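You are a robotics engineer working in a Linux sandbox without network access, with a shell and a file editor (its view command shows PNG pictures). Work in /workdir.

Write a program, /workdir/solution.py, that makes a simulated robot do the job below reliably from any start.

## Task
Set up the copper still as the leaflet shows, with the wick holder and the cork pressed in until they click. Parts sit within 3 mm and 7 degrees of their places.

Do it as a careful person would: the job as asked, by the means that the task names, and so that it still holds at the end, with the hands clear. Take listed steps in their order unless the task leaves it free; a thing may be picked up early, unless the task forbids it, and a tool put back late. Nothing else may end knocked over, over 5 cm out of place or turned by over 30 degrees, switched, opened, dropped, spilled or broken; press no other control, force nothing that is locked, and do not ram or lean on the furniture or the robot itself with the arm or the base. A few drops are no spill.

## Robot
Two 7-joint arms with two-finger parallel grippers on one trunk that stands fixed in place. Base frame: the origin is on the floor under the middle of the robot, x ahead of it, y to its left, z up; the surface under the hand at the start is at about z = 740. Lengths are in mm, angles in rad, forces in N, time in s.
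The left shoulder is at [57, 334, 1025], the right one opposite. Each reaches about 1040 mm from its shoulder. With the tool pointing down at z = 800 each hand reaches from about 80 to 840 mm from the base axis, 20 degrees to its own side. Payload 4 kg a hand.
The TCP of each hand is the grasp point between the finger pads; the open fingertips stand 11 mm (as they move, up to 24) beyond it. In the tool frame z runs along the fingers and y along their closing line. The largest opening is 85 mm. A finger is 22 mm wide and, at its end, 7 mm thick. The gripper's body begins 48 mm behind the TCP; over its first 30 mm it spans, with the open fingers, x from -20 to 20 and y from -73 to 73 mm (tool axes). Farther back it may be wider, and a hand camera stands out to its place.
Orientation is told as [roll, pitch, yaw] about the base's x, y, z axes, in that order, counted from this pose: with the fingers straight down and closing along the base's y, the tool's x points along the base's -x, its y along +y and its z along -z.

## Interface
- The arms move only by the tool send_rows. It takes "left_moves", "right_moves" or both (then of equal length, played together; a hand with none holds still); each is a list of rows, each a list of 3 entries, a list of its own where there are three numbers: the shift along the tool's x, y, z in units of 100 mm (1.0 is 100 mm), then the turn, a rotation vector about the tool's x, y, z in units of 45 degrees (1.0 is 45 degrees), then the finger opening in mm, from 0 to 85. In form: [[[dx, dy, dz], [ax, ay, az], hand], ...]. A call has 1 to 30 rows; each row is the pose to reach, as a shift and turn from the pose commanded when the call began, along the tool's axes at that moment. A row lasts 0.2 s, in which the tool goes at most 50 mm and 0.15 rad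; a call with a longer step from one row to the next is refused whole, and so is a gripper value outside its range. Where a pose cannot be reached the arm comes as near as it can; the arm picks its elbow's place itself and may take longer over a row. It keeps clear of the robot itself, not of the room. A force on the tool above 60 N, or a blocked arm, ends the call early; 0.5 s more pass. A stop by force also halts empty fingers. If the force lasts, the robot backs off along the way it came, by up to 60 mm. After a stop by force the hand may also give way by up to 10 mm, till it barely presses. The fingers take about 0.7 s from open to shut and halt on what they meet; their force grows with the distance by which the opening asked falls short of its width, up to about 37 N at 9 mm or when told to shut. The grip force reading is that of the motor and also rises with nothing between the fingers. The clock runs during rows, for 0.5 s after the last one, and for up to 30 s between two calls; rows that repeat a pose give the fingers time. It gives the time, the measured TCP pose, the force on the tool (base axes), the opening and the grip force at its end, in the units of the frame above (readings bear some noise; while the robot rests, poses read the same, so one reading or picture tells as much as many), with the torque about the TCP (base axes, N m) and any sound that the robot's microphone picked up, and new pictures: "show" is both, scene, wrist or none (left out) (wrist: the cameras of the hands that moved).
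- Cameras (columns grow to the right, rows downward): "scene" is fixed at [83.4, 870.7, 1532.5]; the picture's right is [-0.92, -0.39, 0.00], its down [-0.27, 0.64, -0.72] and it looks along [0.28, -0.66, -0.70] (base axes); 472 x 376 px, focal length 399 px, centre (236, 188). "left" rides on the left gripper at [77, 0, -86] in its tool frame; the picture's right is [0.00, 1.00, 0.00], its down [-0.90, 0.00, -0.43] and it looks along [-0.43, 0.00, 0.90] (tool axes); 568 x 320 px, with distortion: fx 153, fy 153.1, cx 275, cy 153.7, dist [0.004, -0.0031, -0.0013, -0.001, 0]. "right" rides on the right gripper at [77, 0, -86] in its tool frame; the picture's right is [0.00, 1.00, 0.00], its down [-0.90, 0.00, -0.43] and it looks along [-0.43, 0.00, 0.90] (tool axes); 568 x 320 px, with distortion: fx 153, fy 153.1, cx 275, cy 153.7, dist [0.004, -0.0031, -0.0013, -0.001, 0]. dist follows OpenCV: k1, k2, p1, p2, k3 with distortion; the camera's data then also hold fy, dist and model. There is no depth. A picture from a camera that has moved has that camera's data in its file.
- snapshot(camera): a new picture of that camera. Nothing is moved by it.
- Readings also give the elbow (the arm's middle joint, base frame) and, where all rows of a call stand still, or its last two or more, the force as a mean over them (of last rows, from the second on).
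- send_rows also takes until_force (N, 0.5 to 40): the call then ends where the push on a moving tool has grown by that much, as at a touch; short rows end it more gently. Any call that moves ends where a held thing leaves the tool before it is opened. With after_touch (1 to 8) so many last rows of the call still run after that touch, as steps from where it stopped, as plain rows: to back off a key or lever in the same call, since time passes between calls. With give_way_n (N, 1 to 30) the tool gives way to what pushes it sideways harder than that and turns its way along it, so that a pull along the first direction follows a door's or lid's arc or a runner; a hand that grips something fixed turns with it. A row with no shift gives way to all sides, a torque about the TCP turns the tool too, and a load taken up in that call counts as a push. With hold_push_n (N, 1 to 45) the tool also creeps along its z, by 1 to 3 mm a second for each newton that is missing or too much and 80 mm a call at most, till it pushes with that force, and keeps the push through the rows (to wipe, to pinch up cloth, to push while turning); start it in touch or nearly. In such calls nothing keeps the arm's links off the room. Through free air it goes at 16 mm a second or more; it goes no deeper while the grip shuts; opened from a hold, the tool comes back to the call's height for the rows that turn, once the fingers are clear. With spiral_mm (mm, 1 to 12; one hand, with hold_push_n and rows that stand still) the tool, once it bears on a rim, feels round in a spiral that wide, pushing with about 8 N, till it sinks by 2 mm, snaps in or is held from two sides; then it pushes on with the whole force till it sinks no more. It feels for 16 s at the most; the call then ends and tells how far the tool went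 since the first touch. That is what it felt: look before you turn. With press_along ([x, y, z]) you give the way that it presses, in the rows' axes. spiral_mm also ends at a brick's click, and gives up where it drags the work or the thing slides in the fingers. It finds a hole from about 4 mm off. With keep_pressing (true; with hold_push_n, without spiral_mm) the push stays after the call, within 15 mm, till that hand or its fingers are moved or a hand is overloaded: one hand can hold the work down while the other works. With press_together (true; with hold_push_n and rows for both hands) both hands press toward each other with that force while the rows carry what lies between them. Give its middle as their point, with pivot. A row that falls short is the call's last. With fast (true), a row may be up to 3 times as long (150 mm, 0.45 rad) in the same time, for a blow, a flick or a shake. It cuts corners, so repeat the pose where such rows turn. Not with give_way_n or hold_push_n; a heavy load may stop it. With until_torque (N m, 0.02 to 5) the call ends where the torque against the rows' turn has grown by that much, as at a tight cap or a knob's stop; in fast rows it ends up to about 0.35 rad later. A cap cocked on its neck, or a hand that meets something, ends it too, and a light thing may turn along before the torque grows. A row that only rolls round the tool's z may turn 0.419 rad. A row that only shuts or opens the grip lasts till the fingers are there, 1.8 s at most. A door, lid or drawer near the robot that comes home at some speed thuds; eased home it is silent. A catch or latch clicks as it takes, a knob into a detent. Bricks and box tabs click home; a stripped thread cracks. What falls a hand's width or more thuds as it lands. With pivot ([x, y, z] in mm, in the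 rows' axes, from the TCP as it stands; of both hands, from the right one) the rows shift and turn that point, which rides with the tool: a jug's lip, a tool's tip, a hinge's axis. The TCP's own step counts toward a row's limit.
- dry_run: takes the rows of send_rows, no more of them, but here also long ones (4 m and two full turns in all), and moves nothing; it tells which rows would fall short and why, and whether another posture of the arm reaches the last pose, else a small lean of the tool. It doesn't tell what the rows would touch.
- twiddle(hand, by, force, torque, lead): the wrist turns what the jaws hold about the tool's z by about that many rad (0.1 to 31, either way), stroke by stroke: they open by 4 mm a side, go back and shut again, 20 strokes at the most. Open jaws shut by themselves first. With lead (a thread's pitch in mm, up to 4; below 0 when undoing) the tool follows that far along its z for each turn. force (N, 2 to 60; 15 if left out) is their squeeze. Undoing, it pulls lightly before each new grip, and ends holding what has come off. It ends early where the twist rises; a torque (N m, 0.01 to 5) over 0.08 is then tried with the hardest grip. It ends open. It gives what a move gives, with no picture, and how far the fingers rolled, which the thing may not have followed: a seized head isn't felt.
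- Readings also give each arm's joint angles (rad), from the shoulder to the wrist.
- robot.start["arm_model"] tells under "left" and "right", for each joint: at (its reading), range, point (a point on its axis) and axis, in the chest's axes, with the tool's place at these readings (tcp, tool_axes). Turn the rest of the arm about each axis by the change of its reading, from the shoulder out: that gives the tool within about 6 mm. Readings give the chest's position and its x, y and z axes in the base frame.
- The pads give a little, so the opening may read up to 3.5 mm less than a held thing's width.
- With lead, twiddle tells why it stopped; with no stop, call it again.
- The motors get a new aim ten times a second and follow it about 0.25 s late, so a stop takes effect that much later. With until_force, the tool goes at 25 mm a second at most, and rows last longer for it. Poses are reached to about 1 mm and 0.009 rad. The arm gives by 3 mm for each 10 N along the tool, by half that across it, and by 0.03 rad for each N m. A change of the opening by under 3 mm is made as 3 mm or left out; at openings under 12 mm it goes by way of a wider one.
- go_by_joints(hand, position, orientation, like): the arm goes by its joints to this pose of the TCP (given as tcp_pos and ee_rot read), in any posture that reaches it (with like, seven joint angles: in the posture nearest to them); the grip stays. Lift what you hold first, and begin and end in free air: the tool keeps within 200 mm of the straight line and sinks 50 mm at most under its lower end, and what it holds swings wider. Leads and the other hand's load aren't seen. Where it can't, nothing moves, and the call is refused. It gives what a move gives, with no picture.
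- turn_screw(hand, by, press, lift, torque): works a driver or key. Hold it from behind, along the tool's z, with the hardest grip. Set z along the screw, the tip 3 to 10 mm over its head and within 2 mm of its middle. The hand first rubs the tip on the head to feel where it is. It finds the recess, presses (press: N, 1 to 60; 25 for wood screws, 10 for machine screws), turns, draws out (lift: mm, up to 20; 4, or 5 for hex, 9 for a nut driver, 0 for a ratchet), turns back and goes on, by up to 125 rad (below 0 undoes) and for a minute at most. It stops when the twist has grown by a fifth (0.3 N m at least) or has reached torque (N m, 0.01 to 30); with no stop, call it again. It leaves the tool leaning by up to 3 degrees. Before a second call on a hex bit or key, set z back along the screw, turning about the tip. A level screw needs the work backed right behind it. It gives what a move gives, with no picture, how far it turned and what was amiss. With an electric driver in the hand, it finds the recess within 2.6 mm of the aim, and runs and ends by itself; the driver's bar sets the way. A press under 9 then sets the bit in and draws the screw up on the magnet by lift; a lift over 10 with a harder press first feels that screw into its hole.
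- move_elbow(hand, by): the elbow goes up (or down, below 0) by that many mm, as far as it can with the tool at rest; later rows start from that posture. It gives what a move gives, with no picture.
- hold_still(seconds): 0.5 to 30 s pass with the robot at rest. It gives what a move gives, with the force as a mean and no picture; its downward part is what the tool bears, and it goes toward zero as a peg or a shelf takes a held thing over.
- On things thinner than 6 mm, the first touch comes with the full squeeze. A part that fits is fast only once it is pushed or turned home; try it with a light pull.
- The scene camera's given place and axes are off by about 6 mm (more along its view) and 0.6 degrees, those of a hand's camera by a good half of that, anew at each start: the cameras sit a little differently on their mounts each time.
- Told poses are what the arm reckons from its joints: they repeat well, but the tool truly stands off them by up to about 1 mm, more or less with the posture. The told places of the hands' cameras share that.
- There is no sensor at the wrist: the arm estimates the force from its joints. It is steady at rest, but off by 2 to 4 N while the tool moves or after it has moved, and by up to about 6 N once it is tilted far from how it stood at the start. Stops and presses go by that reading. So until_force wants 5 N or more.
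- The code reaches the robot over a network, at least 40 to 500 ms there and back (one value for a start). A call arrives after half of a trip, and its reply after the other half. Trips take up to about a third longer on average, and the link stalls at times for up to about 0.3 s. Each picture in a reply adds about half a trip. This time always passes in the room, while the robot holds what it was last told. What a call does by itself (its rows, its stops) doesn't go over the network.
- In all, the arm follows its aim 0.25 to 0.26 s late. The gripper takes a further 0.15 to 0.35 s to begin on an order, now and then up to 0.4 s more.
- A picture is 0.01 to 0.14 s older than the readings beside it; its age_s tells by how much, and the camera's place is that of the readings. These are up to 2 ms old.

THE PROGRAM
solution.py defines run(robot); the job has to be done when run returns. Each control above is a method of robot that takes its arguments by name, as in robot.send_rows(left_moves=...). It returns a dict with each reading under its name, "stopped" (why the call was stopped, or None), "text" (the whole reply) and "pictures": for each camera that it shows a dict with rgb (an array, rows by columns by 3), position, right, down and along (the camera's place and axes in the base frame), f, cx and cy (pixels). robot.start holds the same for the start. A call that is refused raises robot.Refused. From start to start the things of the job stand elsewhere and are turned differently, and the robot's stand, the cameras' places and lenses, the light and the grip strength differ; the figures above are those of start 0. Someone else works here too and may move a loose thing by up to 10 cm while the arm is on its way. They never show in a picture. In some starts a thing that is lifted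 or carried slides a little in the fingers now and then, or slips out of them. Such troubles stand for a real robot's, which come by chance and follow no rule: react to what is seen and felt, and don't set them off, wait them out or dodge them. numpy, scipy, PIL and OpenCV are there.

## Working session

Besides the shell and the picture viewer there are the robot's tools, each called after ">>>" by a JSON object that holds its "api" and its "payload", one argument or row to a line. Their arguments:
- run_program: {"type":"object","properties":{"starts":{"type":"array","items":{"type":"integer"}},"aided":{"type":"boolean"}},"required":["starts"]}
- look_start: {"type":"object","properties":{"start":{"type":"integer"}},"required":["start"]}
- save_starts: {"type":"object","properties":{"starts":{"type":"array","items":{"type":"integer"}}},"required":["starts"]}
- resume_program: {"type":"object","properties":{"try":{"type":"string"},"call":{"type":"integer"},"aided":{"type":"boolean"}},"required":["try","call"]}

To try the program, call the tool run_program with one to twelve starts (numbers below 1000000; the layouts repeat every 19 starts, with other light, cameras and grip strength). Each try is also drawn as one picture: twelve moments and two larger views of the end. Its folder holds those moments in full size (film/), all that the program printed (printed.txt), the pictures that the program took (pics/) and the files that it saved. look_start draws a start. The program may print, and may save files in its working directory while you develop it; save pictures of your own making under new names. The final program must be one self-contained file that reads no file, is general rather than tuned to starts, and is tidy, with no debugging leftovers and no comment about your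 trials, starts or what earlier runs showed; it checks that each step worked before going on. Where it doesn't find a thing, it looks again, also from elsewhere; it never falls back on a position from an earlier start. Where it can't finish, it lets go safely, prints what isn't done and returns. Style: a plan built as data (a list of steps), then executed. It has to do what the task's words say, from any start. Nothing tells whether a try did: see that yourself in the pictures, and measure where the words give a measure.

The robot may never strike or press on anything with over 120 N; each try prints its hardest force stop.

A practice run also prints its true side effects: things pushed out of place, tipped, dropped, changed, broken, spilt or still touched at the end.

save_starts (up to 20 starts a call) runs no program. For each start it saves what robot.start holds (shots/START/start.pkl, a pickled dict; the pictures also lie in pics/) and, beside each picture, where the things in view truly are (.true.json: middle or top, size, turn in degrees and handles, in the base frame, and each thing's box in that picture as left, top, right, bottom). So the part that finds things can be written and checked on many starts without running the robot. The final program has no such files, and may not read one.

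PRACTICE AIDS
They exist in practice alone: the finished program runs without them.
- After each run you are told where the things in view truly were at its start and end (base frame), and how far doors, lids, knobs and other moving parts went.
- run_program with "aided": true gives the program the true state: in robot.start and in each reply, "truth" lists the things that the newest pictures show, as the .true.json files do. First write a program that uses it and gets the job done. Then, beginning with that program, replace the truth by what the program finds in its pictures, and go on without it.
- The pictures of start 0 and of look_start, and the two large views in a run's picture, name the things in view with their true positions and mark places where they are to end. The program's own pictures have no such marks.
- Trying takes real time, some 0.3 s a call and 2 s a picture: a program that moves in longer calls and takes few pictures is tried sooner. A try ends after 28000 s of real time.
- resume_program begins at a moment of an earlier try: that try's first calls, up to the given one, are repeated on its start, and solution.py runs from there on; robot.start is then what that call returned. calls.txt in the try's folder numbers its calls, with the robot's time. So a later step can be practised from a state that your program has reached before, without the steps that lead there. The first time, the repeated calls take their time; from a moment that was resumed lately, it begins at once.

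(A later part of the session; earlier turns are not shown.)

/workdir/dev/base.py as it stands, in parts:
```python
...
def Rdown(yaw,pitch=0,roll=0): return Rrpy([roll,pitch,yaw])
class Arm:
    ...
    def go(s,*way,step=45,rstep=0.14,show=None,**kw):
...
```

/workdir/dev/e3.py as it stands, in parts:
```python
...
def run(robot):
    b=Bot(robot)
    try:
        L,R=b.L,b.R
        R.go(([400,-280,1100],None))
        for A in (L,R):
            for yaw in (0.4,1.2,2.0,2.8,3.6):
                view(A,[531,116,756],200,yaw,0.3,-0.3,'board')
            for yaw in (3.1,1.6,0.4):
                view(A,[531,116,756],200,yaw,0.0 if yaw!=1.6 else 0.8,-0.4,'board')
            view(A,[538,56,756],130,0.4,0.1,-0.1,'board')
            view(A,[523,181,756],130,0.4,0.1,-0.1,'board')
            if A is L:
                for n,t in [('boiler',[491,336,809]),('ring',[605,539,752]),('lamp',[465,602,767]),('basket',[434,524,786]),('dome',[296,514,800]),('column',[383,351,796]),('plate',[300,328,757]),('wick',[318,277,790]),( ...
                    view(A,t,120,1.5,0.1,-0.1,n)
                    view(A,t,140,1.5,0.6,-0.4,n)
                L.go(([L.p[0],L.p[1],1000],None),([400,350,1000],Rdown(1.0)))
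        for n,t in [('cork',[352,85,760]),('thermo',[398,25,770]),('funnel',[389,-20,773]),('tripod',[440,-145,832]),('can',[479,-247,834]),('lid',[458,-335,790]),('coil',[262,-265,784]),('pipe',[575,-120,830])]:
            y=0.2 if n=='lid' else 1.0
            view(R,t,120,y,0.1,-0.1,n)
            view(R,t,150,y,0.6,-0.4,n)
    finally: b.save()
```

```bash
cd /workdir; python3 - <<'E'
s=open('dev/e3.py').read()
s=s.replace("[318,277,790]","[303,284,775]").replace("[352,85,760]","[349,117,760]").replace("[398,25,770]","[402,48,770]")
s=s.replace("('lid',[458,-335,790]),('coil',[262,-265,784]),('pipe',[575,-120,830])","('coil',[262,-265,784]),('pipe',[578,-160,830]),('lid',[467,-370,790])")
s=s.replace("y=0.2 if n=='lid' else 1.0","y=4.7 if n=='lid' else 1.0\n            if n=='lid':\n                for yy in (2,3.3,4.7): R.go(([470,-200,950],Rdown(yy)))")
open('dev/e3.py','w').write(s)
E
cat dev/base.py dev/e3.py > solution.py
```

```text
(no output)
```

>>> {"api": "run_program", "payload": {
  "starts": [0]
}}

```text
start 0: the program ran to its end; ended at 116 s after 61 calls; force stops 0; side effects: none; picture: runs/005_start0/film.png
truly, at the start (base frame, mm): still board middle [531.0, 116.0, 756.0], turned 97.0 degrees; spirit lamp middle [465.0, 602.0, 753.0], turned 108.0 degrees; iron leg middle [274.0, 250.0, 786.0], turned -90.0 degrees; iron leg middle [275.0, 203.0, 786.0], turned -90.0 degrees; iron leg middle [275.0, 156.0, 786.0], turned -90.0 degrees; trivet ring middle [605.0, 539.0, 746.0], turned -30.0 degrees; copper boiler middle [491.0, 336.0, 774.0], turned 95.0 degrees; sieve plate middle [300.0, 328.0, 748.0], turned 86.0 degrees; copper column middle [383.0, 351.0, 768.0], turned 27.0 degrees; lavender basket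 middle [434.0, 524.0, 763.0], turned 78.0 degrees; onion dome middle [296.0, 514.0, 770.0], turned -18.0 degrees; blue flask middle [217.0, 224.0, 765.0], turned -180.0 degrees; small funnel middle [389.0, -20.0, 756.0], turned 124.0 degrees; cooler tripod middle [440.0, -145.0, 786.0], turned -7.0 degrees; cooler can middle [479.0, -247.0, 787.0], turned -6.0 degrees; cooling coil middle [262.0, -265.0, 761.0], turned 99.0 degrees
truly, at the end (base frame, mm): still board middle [531.0, 116.0, 756.0], turned 97.0 degrees; spirit lamp middle [465.0, 602.0, 753.0], turned 108.0 degrees; iron leg middle [274.0, 250.0, 786.0], turned -90.0 degrees; iron leg middle [275.0, 203.0, 786.0], turned -90.0 degrees; iron leg middle [275.0, 156.0, 786.0], turned -90.0 degrees; trivet ring middle [605.0, 539.0, 746.0], turned -30.0 degrees; copper boiler middle [491.0, 336.0, 774.0], turned 95.0 degrees; sieve plate middle [300.0, 328.0, 748.0], turned 86.0 degrees; copper column middle [383.0, 351.0, 768.0], turned 27.0 degrees; lavender basket middle [434.0, 524.0, 763.0], turned 78.0 degrees; onion dome middle [296.0, 514.0, 770.0], turned -18.0 degrees; blue flask middle [217.0, 224.0, 765.0], turned -180.0 degrees; small funnel middle [389.0, -20.0, 756.0], turned 124.0 degrees; cooler tripod middle [440.0, -145.0, 786.0], turned -7.0 degrees; cooler can middle [479.0, -247.0, 787.0], turned -6.0 degrees; cooling coil middle [262.0, -265.0, 761.0], turned 99.0 degrees
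. 847.] [528.7, 76.6, 1116.1] [-1.1, -0.4, -0.4] None [0.703, 0.953, -0.162, 0.105, 0.152, 2.07, 2.775]
board [532.  77. 846.] [523.4, 73.8, 1125.5] [0.7, -1.9, -0.3] None [0.714, 0.909, -0.017, 0.159, 0.019, 2.049, 2.782]
board [565. 131. 847.] [523.4, 73.9, 1128.0] [-0.2, -1.2, -0.3] None [0.716, 0.92, -0.017, 0.127, 0.019, 2.068, 2.782]
board [597.  81. 799.] [515.2, 69.9, 1142.8] [-0.2, -2.3, 0.2] None [0.714, 0.864, -0.024, 0.194, 0.017, 2.046, 2.777]
board [582. 206. 799.] [514.4, 69.7, 1145.6] [0.9, -0.8, -0.8] None [0.716, 0.876, -0.023, 0.161, 0.017, 2.068, 2.777]
cork [384. 172. 793.] [513.5, 67.9, 1149.7] [-0.2, -0.3, 0.2] None [0.716, 0.857, -0.023, 0.188, 0.019, 2.053, 2.777]
cork [353. 124. 815.] [512.6, 67.4, 1152.6] [-1.0, -1.0, -0.4] None [0.716, 0.853, -0.023, 0.183, 0.019, 2.056, 2.777]
thermo [437. 103. 803.] [512.6, 67.9, 1154.9] [-1.0, -0.4, -0.6] None [0.716, 0.859, -0.023, 0.164, 0.019, 2.068, 2.777]
thermo [406.  55. 825.] [511.9, 65.8, 1157.8] [-0.3, -1.8, 0.2] None [0.714, 0.845, -0.023, 0.185, 0.019, 2.058, 2.779]
funnel [424.  35. 806.] [511.4, 65.6, 1160.9] [0.0, -1.2, 1.0] None [0.716, 0.846, -0.023, 0.166, 0.019, 2.068, 2.777]
funnel [393. -13. 828.] [510.3, 65.3, 1163.2] [-1.3, -1.0, 0.5] None [0.717, 0.827, -0.023, 0.201, 0.023, 2.047, 2.777]
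tripod [475. -90. 865.] [510.4, 64.9, 1166.3] [-1.1, -0.5, -1.1] None [0.716, 0.838, -0.023, 0.166, 0.021, 2.07, 2.779]
tripod [ 444. -138.  887.] [508.9, 64.0, 1169.2] [-0.9, -1.0, 0.8] None [0.712, 0.806, -0.026, 0.227, 0.019, 2.032, 2.777]
can [ 514. -192.  867.] [508.4, 62.3, 1174.4] [-0.5, -1.0, 0.4] None [0.712, 0.822, -0.026, 0.175, 0.019, 2.068, 2.779]
can [ 483. -240.  889.] [507.6, 61.8, 1177.4] [-1.7, -1.2, -0.5] None [0.714, 0.806, -0.024, 0.195, 0.021, 2.053, 2.779]
coil [ 297. -210.  817.] [508.0, 61.9, 1179.3] [-1.8, -0.9, 0.3] None [0.714, 0.815, -0.024, 0.169, 0.021, 2.07, 2.779]
coil [ 266. -258.  839.] [507.2, 60.4, 1182.1] [0.1, -0.5, 1.3] None [0.714, 0.792, -0.024, 0.208, 0.023, 2.046, 2.779]
pipe [ 613. -105.  863.] [506.3, 60.1, 1185.1] [0.2, -2.0, 0.4] None [0.716, 0.803, -0.024, 0.175, 0.023, 2.068, 2.779]
pipe [ 582. -153.  885.] [505.2, 58.9, 1188.5] [-1.0, -1.6, 0.0] None [0.71, 0.773, -0.028, 0.225, 0.019, 2.035, 2.779]
lid [ 466. -435.  823.] [496.1, 60.5, 1188.8] [-0.5, -1.4, -0.2] None [0.559, 0.827, -1.251, 0.333, 1.023, 2.053, 3.07]
lid [ 467. -378.  845.] [494.9, 59.9, 1192.4] [0.2, -2.1, 0.2] None [0.553, 0.819, -1.253, 0.346, 1.021, 2.047, 3.065]
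```

```bash
cd /workdir/runs/005_start0; head -38 printed.txt; python3 - <<'E'
import pickle
log=pickle.load(open('log.pkl','rb'))
for i,(n,k,r) in enumerate(log):
    x=[l for l in r['text'].split('\n') if not l.startswith(('left_','right_','chest','t:'))]
    if any('joints allow' not in l for l in x) and i<40: print(i,[l[:250] for l in x], list(set(r)-set(log[0][2])))
E
```

```text
board [547. 123. 861.] [546.8, 123.0, 861.1] [-0.6, -1.9, -0.3] None [-0.021, 0.84, -0.778, 1.457, 0.627, 1.1, 1.862]
board [537. 133. 861.] [537.0, 132.6, 861.4] [-0.8, -0.2, -2.6] None [0.044, 0.761, -0.602, 1.506, 0.475, 1.026, 1.171]
board [524. 132. 861.] [523.7, 132.3, 861.8] [0.0, -1.6, 0.4] None [0.155, 0.688, -0.403, 1.562, 0.311, 0.953, 0.483]
board [514. 122. 861.] [514.4, 122.1, 861.2] [1.8, -2.1, -2.3] None [0.3, 0.653, -0.201, 1.581, 0.148, 0.925, -0.209]
board [515. 108. 861.] [515.0, 108.4, 861.6] [-0.1, -1.5, 0.1] None [0.442, 0.651, -0.016, 1.564, 0.012, 0.927, -0.923]
board [494. 118. 847.] [493.4, 117.8, 846.6] [0.0, -1.2, -2.1] None [0.702, 0.501, 0.162, 2.059, 0.473, 0.267, -0.97]
board [532.  77. 846.] [532.3, 76.8, 846.9] [0.8, -2.3, -1.0] None [0.497, 0.941, -0.361, 1.164, 0.578, 1.419, 0.59]
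board [565. 131. 847.] [565.3, 130.7, 846.9] [0.3, -2.1, -1.5] None [-0.066, 1.122, -0.841, 0.993, 0.428, 1.518, 2.157]
board [597.  81. 799.] [597.3, 80.7, 799.4] [0.7, -1.2, -0.8] None [0.099, 1.031, -0.717, 1.237, 0.677, 1.11, 1.874]
board [582. 206. 799.] [581.9, 206.1, 798.6] [0.4, -0.6, -2.0] None [-0.162, 0.942, -0.733, 1.478, 0.702, 0.998, 1.986]
boiler [496. 401. 842.] [495.5, 401.0, 842.4] [0.4, 0.7, 0.0] None [-0.534, 0.642, -0.553, 1.803, 0.442, 0.822, 1.405]
boiler [492. 349. 856.] [492.4, 349.0, 855.6] [0.7, -2.1, 0.1] None [-0.225, 0.586, -0.464, 1.84, 0.595, 0.88, 1.056]
ring [610. 604. 785.] [609.6, 603.8, 785.7] [0.7, -1.3, -1.9] None [-0.686, 1.035, -0.501, 1.145, 0.492, 1.075, 1.806]
ring [606. 552. 799.] [606.6, 552.6, 798.4] [0.5, -0.4, -2.4] None [-0.494, 0.909, -0.386, 1.365, 0.625, 0.941, 1.515]
lamp [470. 667. 800.] [469.9, 667.2, 800.1] [1.3, -0.4, -1.5] None [-0.977, 0.859, -0.504, 1.506, 0.483, 0.902, 1.96]
lamp [466. 615. 814.] [465.5, 615.5, 814.1] [0.5, -0.7, -0.3] None [-0.764, 0.698, -0.384, 1.777, 0.665, 0.705, 1.604]
basket [439. 589. 819.] [438.8, 589.0, 820.2] [-1.6, -2.3, -0.9] None [-0.929, 0.702, -0.504, 1.766, 0.461, 0.792, 1.838]
basket [435. 537. 833.] [434.3, 536.9, 832.9] [0.2, -2.0, -0.1] None [-0.681, 0.571, -0.419, 1.969, 0.674, 0.677, 1.431]
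dome [301. 579. 833.] [300.7, 578.9, 834.3] [0.1, -1.0, -0.1] None [-1.197, 0.494, -0.52, 2.121, 0.408, 0.627, 2.037]
dome [297. 527. 847.] [297.3, 527.0, 846.2] [-0.2, -1.2, -1.4] None [-0.852, 0.325, -0.391, 2.349, 0.677, 0.475, 1.525]
column [388. 416. 829.] [388.0, 415.2, 830.5] [-0.3, 1.4, -1.6] None [-0.648, 0.489, -0.517, 2.149, 0.421, 0.602, 1.47]
column [384. 364. 843.] [383.7, 364.4, 843.1] [0.3, -0.3, -1.1] None [-0.204, 0.414, -0.367, 2.203, 0.593, 0.649, 1.011]
plate [305. 393. 790.] [304.7, 393.1, 790.6] [-0.3, -1.9, -1.5] None [-0.546, 0.475, -0.368, 2.454, 0.599, 0.29, 1.279]
plate [301. 341. 804.] [300.4, 341.7, 803.7] [-0.4, -0.3, -1.5] None [-0.038, 0.428, -0.307, 2.482, 0.864, 0.429, 0.576]
wick [308. 349. 808.] [308.2, 349.2, 808.5] [-0.3, 0.5, -2.8] None [-0.422, 0.414, -0.435, 2.443, 0.499, 0.365, 1.187]
wick [304. 297. 822.] [304.3, 297.2, 822.1] [1.4, -2.4, -0.8] None [0.028, 0.398, -0.433, 2.409, 0.703, 0.562, 0.565]
leg [280. 268. 851.] [279.8, 267.4, 852.0] [-0.6, -1.1, -1.4] None [-0.209, 0.237, -0.565, 2.442, 0.265, 0.515, 1.061]
leg [276. 216. 865.] [276.4, 216.3, 864.9] [-0.6, -0.2, -2.3] None [0.283, 0.298, -0.492, 2.299, 0.433, 0.764, 0.531]
flask [222. 289. 823.] [222.4, 289.2, 880.9] [-0.8, -2.1, -1.8] None [-1.141, -0.054, -1.281, 2.529, -0.086, 0.63, 1.567]
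flask [218. 237. 837.] [218.8, 237.4, 894.1] [1.8, 0.0, -0.2] None [-1.185, -0.559, -1.419, 2.391, -0.443, 0.929, 1.726]
board [547. 123. 861.] [532.2, 79.2, 1098.7] [-0.8, -1.2, 0.1] None [0.695, 0.944, -0.169, 0.185, 0.148, 2.009, 2.766]
board [537. 133. 861.] [531.5, 78.9, 1103.8] [-0.4, -1.8, -0.4] None [0.7, 0.963, -0.166, 0.124, 0.15, 2.051, 2.773]
board [524. 132. 861.] [530.4, 78.5, 1106.7] [-0.2, -0.3, 0.4] None [0.703, 0.97, -0.164, 0.098, 0.15, 2.07, 2.775]
board [514. 122. 861.] [529.3, 78.0, 1109.7] [-1.1, -1.7, -0.5] None [0.7, 0.939, -0.166, 0.157, 0.15, 2.033, 2.77]
board [515. 108. 861.] [529.7, 77.2, 1112.9] [-0.2, -2.2, 0.3] None [0.703, 0.958, -0.162, 0.103, 0.152, 2.066, 2.775]
board [494. 118. 847.] [528.7, 76.6, 1116.1] [-1.1, -0.4, -0.4] None [0.703, 0.953, -0.162, 0.105, 0.152, 2.07, 2.775]
board [532.  77. 846.] [523.4, 73.8, 1125.5] [0.7, -1.9, -0.3] None [0.714, 0.909, -0.017, 0.159, 0.019, 2.049, 2.782]
board [565. 131. 847.] [523.4, 73.9, 1128.0] [-0.2, -1.2, -0.3] None [0.716, 0.92, -0.017, 0.127, 0.019, 2.068, 2.782]
30 ['left hand out of reach, approached as far as the arm can: row 5 (row 5: joint 4 at its end (1 is at the shoulder); short by 18.0 mm and 0.0 rad)', "left joints allow a turn about the tool's z of: [1.571, -6.109]"] ["left joints allow a turn about the tool's z of", 'tag', 'left hand out of reach, approached as far as the arm can']
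33 ['right hand out of reach, approached as far as the arm can: row 10 (row 10: joint 6 at its end (1 is at the shoulder); short by 3.0 mm and 0.0 rad)', "right joints allow a turn about the tool's z of: [5.76, -0.175]"] ['tag', "right joints allow a turn about the tool's z of", 'right hand out of reach, approached as far as the arm can']
34 ['right hand out of reach, approached as far as the arm can: row 1 (row 1: joint 6 at its end (1 is at the shoulder); short by 35.0 mm and 0.0 rad)', "right joints allow a turn about the tool's z of: [5.76, -0.175]"] ['tag', "right joints allow a turn about the tool's z of", 'right hand out of reach, approached as far as the arm can']
35 ['right hand out of reach, approached as far as the arm can: row 1 (row 1: joint 6 at its end (1 is at the shoulder); short by 36.0 mm and 0.0 rad)', "right joints allow a turn about the tool's z of: [5.76, -0.175]"] ['tag', "right joints allow a turn about the tool's z of", 'right hand out of reach, approached as far as the arm can']
36 ['right hand out of reach, approached as far as the arm can: row 1 (row 1: joint 6 at its end (1 is at the shoulder); short by 36.0 mm and 0.0 rad)', "right joints allow a turn about the tool's z of: [5.76, -0.175]"] ['tag', "right joints allow a turn about the tool's z of", 'right hand out of reach, approached as far as the arm can']
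37 ['right hand out of reach, approached as far as the arm can: row 1 (row 1: joint 6 at its end (1 is at the shoulder); short by 36.0 mm and 0.0 rad)', "right joints allow a turn about the tool's z of: [5.76, -0.175]"] ['tag', "right joints allow a turn about the tool's z of", 'right hand out of reach, approached as far as the arm can']
38 ['right hand out of reach, approached as far as the arm can: row 1 (row 1: joint 6 at its end (1 is at the shoulder); short by 36.0 mm and 0.0 rad)', "right joints allow a turn about the tool's z of: [5.76, -0.175]"] ['tag', "right joints allow a turn about the tool's z of", 'right hand out of reach, approached as far as the arm can']
39 ['right hand out of reach, approached as far as the arm can: row 1 (row 1: joint 6 at its end (1 is at the shoulder); short by 15.0 mm and 0.0 rad)', "right joints allow a turn about the tool's z of: [5.76, -0.175]"] ['tag', "right joints allow a turn about the tool's z of", 'right hand out of reach, approached as far as the arm can']
```

```bash
cd /workdir; python3 - <<'E'
import pickle,cv2,numpy as np
log=pickle.load(open('runs/005_start0/log.pkl','rb'))
P=[(r['tag'],r['pictures']['left']['rgb'][...,::-1]) for n,k,r in log if 'tag' in r and 'left' in r['pictures']]
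ims=[cv2.resize(im[0:190,180:370],None,fx=1.9,fy=1.9,interpolation=cv2.INTER_CUBIC) for t,im in P[10:30]]
cv2.imwrite('v/a.png',np.vstack([np.hstack(ims[j:j+5]) for j in range(0,20,5)]))
cv2.imwrite('v/b.png',cv2.resize(np.hstack([P[8][1][:220,100:450],P[9][1][:220,100:450]]),None,fx=2.5,fy=2.5,interpolation=cv2.INTER_CUBIC))
E
```

```text
(no output)
```

View /workdir/v/a.png

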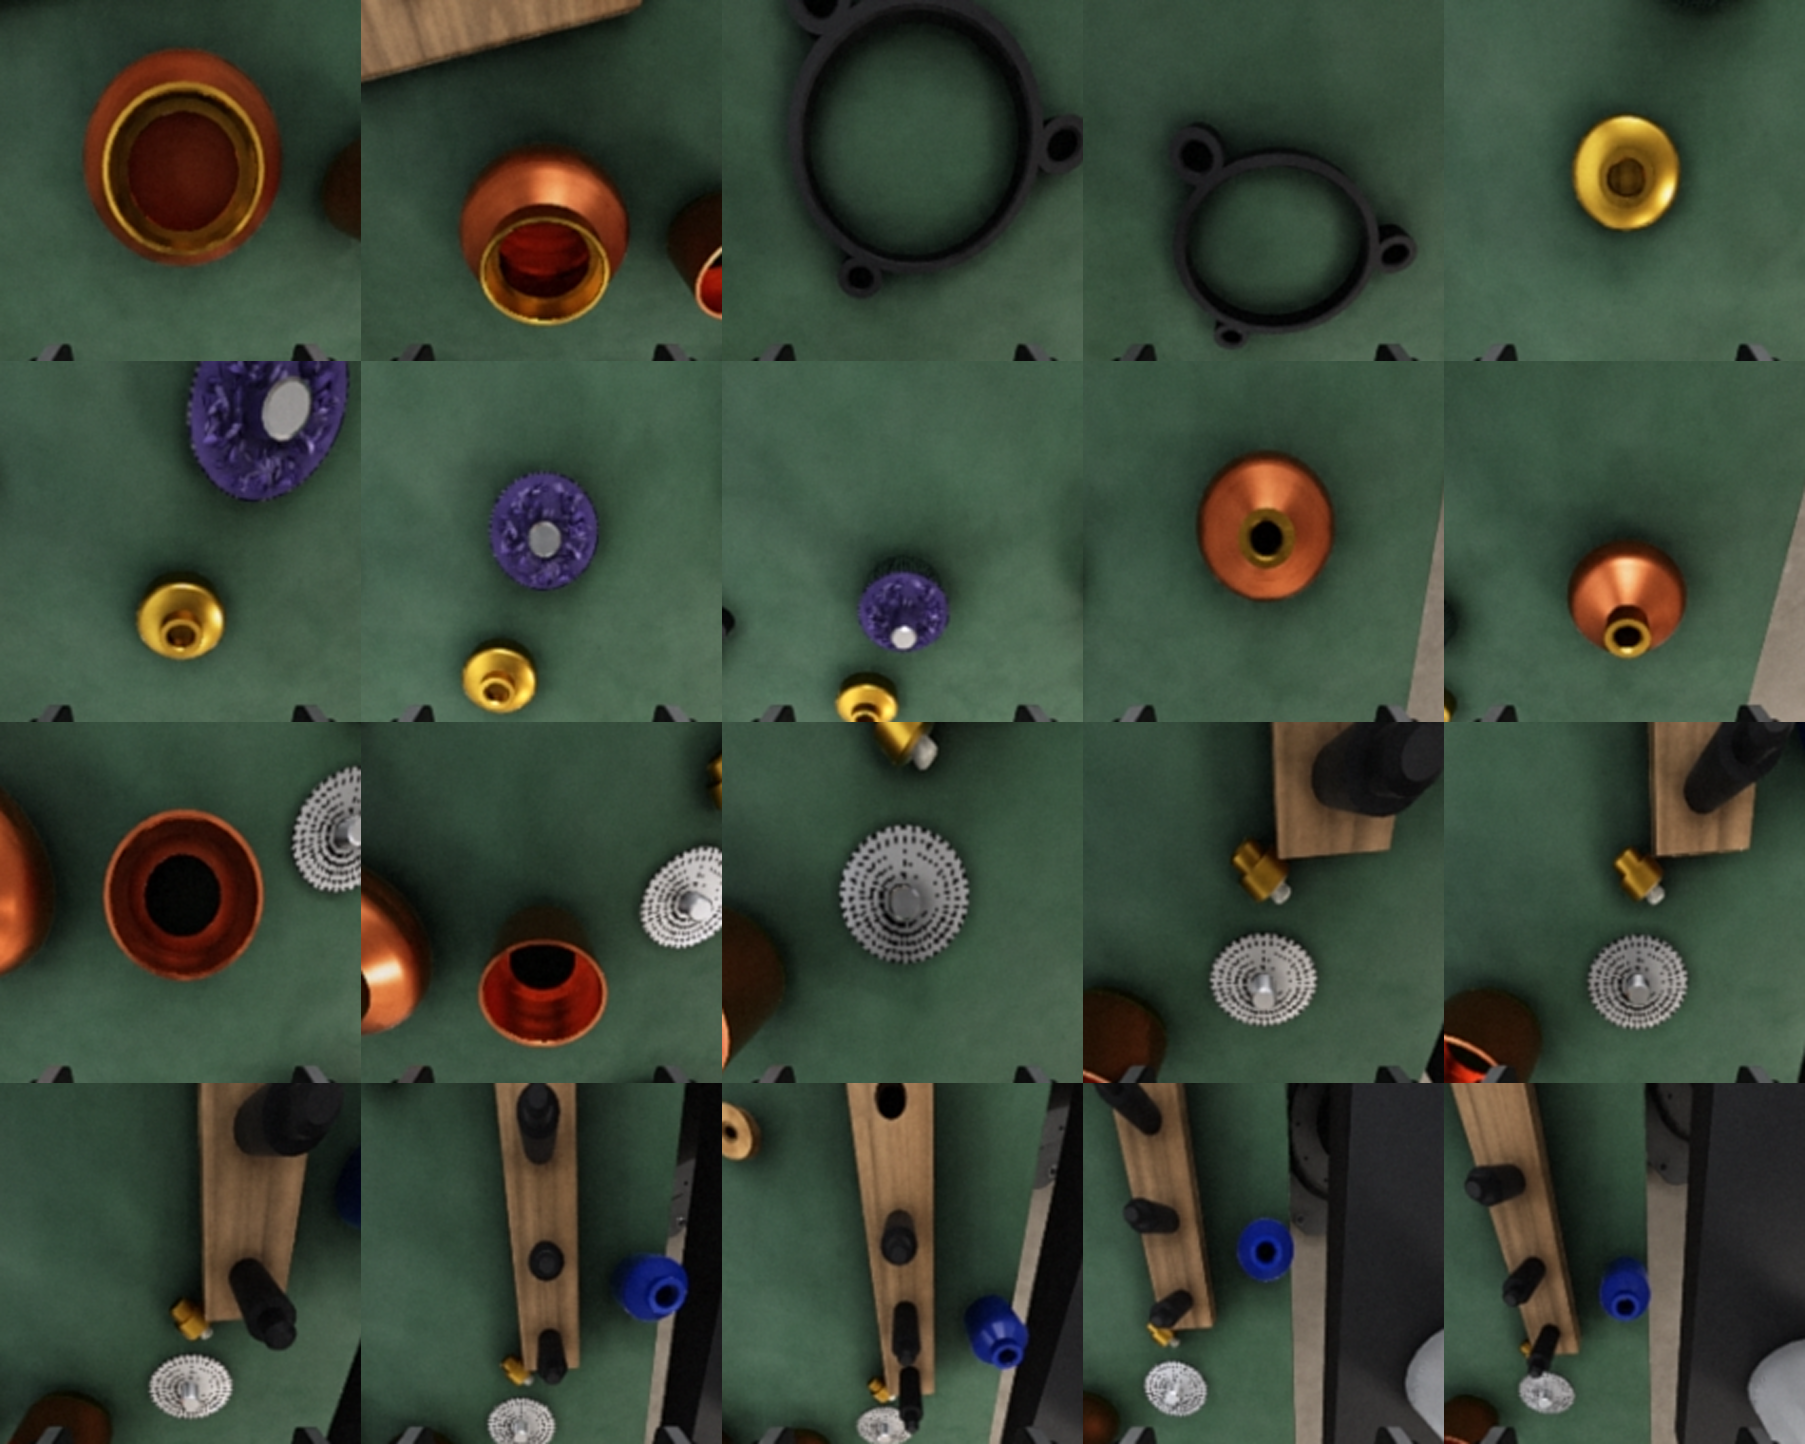

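View /workdir/v/b.png

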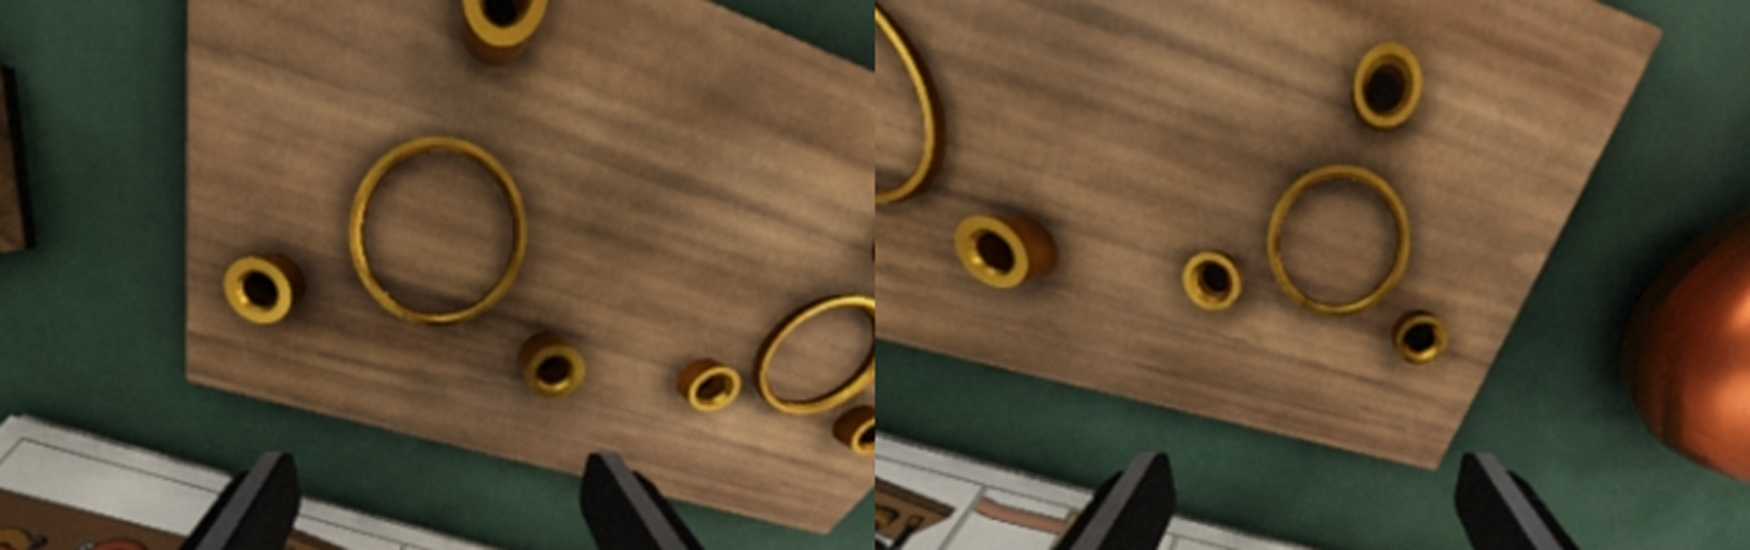

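```bash
cd /workdir
cat > kin.py <<'E'
import pickle,numpy as np
from scipy.spatial.transform import Rotation as Rot
R0=np.diag([-1.,1.,-1.])
def rod(a,t):
    K=np.array([[0,-a[2],a[1]],[a[2],0,-a[0]],[-a[1],a[0],0]])
    return np.eye(3)+np.sin(t)*K+(1-np.cos(t))*K@K
class Kin:
    def __init__(s,start,n):
        m=start['arm_model'][n];c=np.array(start['chest position'])
        s.q0=np.array(m['at']);s.P=np.array(m['point'])+c;s.A=np.array(m['axis']);s.A/=np.linalg.norm(s.A,axis=1)[:,None]
        s.t=np.array(m['tcp'])+c;s.R=np.array(m['tool_axes']).T;s.rng=np.array(m['range'])
    def fk(s,q):
        R=np.eye(3);t=np.zeros(3);P=[];A=[]
        for p,a,d in zip(s.P,s.A,q-s.q0):
            P.append(R@p+t);A.append(R@a);Q=rod(a,d);t=R@(p-Q@p)+t;R=R@Q
        return R@s.t+t,R@s.R,np.array(P),np.array(A)
    def ik(s,q,p,R,W=np.ones(7)):
        for _ in range(4):
            t,Q,P,A=s.fk(q)
            e=np.r_[(p-t)/300,Rot.from_matrix(R@Q.T).as_rotvec()]
            J=np.vstack([np.cross(A,t-P).T/300,A.T])
            q=q+W*(J.T@np.linalg.solve((J*W)@J.T+1e-4*np.eye(6),e))
        return q
def swivel(k,q):
    t,Q,P,A=k.fk(q);S,E,W=P[1],P[3],P[5]
    u=(W-S)/np.linalg.norm(W-S);v=np.array([0,0,1.])-u*u[2];v/=np.linalg.norm(v);w=np.cross(u,v)
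    return np.arctan2((E-S)@w,(E-S)@v),np.linalg.norm(W-S)
if __name__=='__main__':
    log=pickle.load(open('runs/005_start0/log.pkl','rb'));k=Kin(log[0][2],'left');prev=log[0][2]
    np.set_printoptions(precision=2,suppress=True,linewidth=150)
    for n,kw,r in log[1:31]:
        if 'left_moves' in kw:
            q=np.array(prev['left_joint angles']);p0,Q0,_,_=k.fk(q)
            for d,a,g in kw['left_moves']: q=k.ik(q,p0+Q0@np.array(d)*100,Q0@Rot.from_rotvec(np.array(a)*np.pi/4).as_matrix())
            qa=np.array(r['left_joint angles']);t,Q,P,A=k.fk(qa)
            print(q-qa,(t-r['left_tcp_pos']).round(1),np.array([swivel(k,q)[0],*swivel(k,qa)]))
        prev=r
E
python3 kin.py
```

```text
[-0.    0.01 -0.02 -0.    0.01  0.01 -0.  ] [ 0.5  0.1 -0.3] [ -0.6   -0.58 550.59]
[ 0.   -0.    0.01  0.01 -0.01 -0.01  0.  ] [ 0.1  0.2 -0.1] [ -0.42  -0.43 539.24]
[-0.    0.   -0.01 -0.    0.01  0.01 -0.01] [0.3 0.1 0.1] [ -0.28  -0.27 526.  ]
[-0.   -0.   -0.01  0.    0.01 -0.   -0.01] [-0.4 -0.3  0. ] [ -0.14  -0.14 521.96]
[ 0.01  0.    0.01 -0.   -0.01  0.    0.01] [-0.4 -0.5 -0.4] [ -0.02  -0.02 526.97]
[-0.   -0.   -0.01 -0.    0.01  0.   -0.01] [ 0.2 -0.7 -0. ] [  0.07   0.07 390.34]
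[-0. -0. -0.  0. -0. -0.  0.] [ 0.1  0.4 -0.4] [ -0.31  -0.31 615.84]
[-0.    0.   -0.01  0.    0.02  0.   -0.01] [ 0.2 -0.1  0.4] [ -0.78  -0.76 646.49]
[ 0.01 -0.    0.01 -0.   -0.01  0.    0.01] [0.4 0.7 0.1] [ -0.61  -0.62 600.07]
[-0.   -0.    0.    0.   -0.01 -0.01  0.  ] [-0. -0. -0.] [ -0.59  -0.59 545.65]
[ 0.01 -0.    0.01 -0.    0.    0.   -0.  ] [ 0.2  0.4 -0.1] [ -0.34  -0.34 461.5 ]
[-0.    0.   -0.01 -0.    0.    0.   -0.  ] [-0.7  0.4 -0.3] [ -0.28  -0.27 451.42]
[-0.   -0.    0.01  0.   -0.01 -0.01  0.01] [-0.  -0.  -0.1] [ -0.44  -0.45 619.21]
[-0.01 -0.   -0.01  0.01  0.02 -0.   -0.01] [-0.3 -0.3 -0.2] [ -0.33  -0.32 573.11]
[ 0.01 -0.    0.01 -0.   -0.01  0.    0.  ] [ 0.6  0.1 -0.1] [ -0.38  -0.39 539.53]
[-0.    0.01 -0.01 -0.01  0.01  0.01 -0.  ] [ 0.1 -0.8 -0.1] [ -0.27  -0.26 469.28]
[-0.01  0.   -0.01  0.   -0.   -0.   -0.  ] [-0.8  1.  -0.7] [ -0.34  -0.34 471.9 ]
[ 0.02 -0.    0.02 -0.    0.   -0.   -0.  ] [-0.9  0.6 -0.7] [ -0.23  -0.24 414.45]
[-0.01  0.   -0.01  0.    0.01 -0.   -0.02] [-0.4 -0.3 -0.6] [ -0.27  -0.26 368.63]
[-0.07  0.01 -0.08 -0.01  0.03  0.02 -0.03] [-0.4 -0.   0.1] [ -0.17  -0.14 298.44]
[-0.01  0.01 -0.02  0.    0.02 -0.   -0.02] [-0.3  0.2 -0.1] [ -0.27  -0.26 360.09]
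[-0.09  0.02 -0.12 -0.01  0.06  0.04 -0.07] [-0.1 -0.3 -0.1] [ -0.22  -0.16 344.07]
[ 0.09 -0.02  0.11  0.01 -0.14 -0.03  0.14] [-0.3  0.2 -0.3] [ -0.13  -0.19 265.57]
[-0.19  0.04 -0.24 -0.    0.14  0.09 -0.16] [-0.4 -0.1 -0.3] [ -0.27  -0.15 257.  ]
[ 0.05 -0.01  0.06  0.01 -0.07 -0.02  0.08] [-0.3 -0.2 -0.1] [ -0.16  -0.19 268.76]
[-0.13  0.04 -0.17 -0.01  0.09  0.05 -0.1 ] [-0.6  0.4 -0. ] [ -0.27  -0.19 279.41]
[-0.03  0.01 -0.04 -0.    0.02  0.01 -0.02] [-0.4  0.4 -0.2] [ -0.16  -0.15 268.59]
[-0.16  0.04 -0.2  -0.    0.09  0.03 -0.11] [-0.1 -0.2  0. ] [ -0.25  -0.16 313.73]
[ 1.11  0.28  0.95  0.13  0.37 -0.35 -0.49] [ 0.3 -0.2 -0.2] [ -0.1    0.09 239.62]
```

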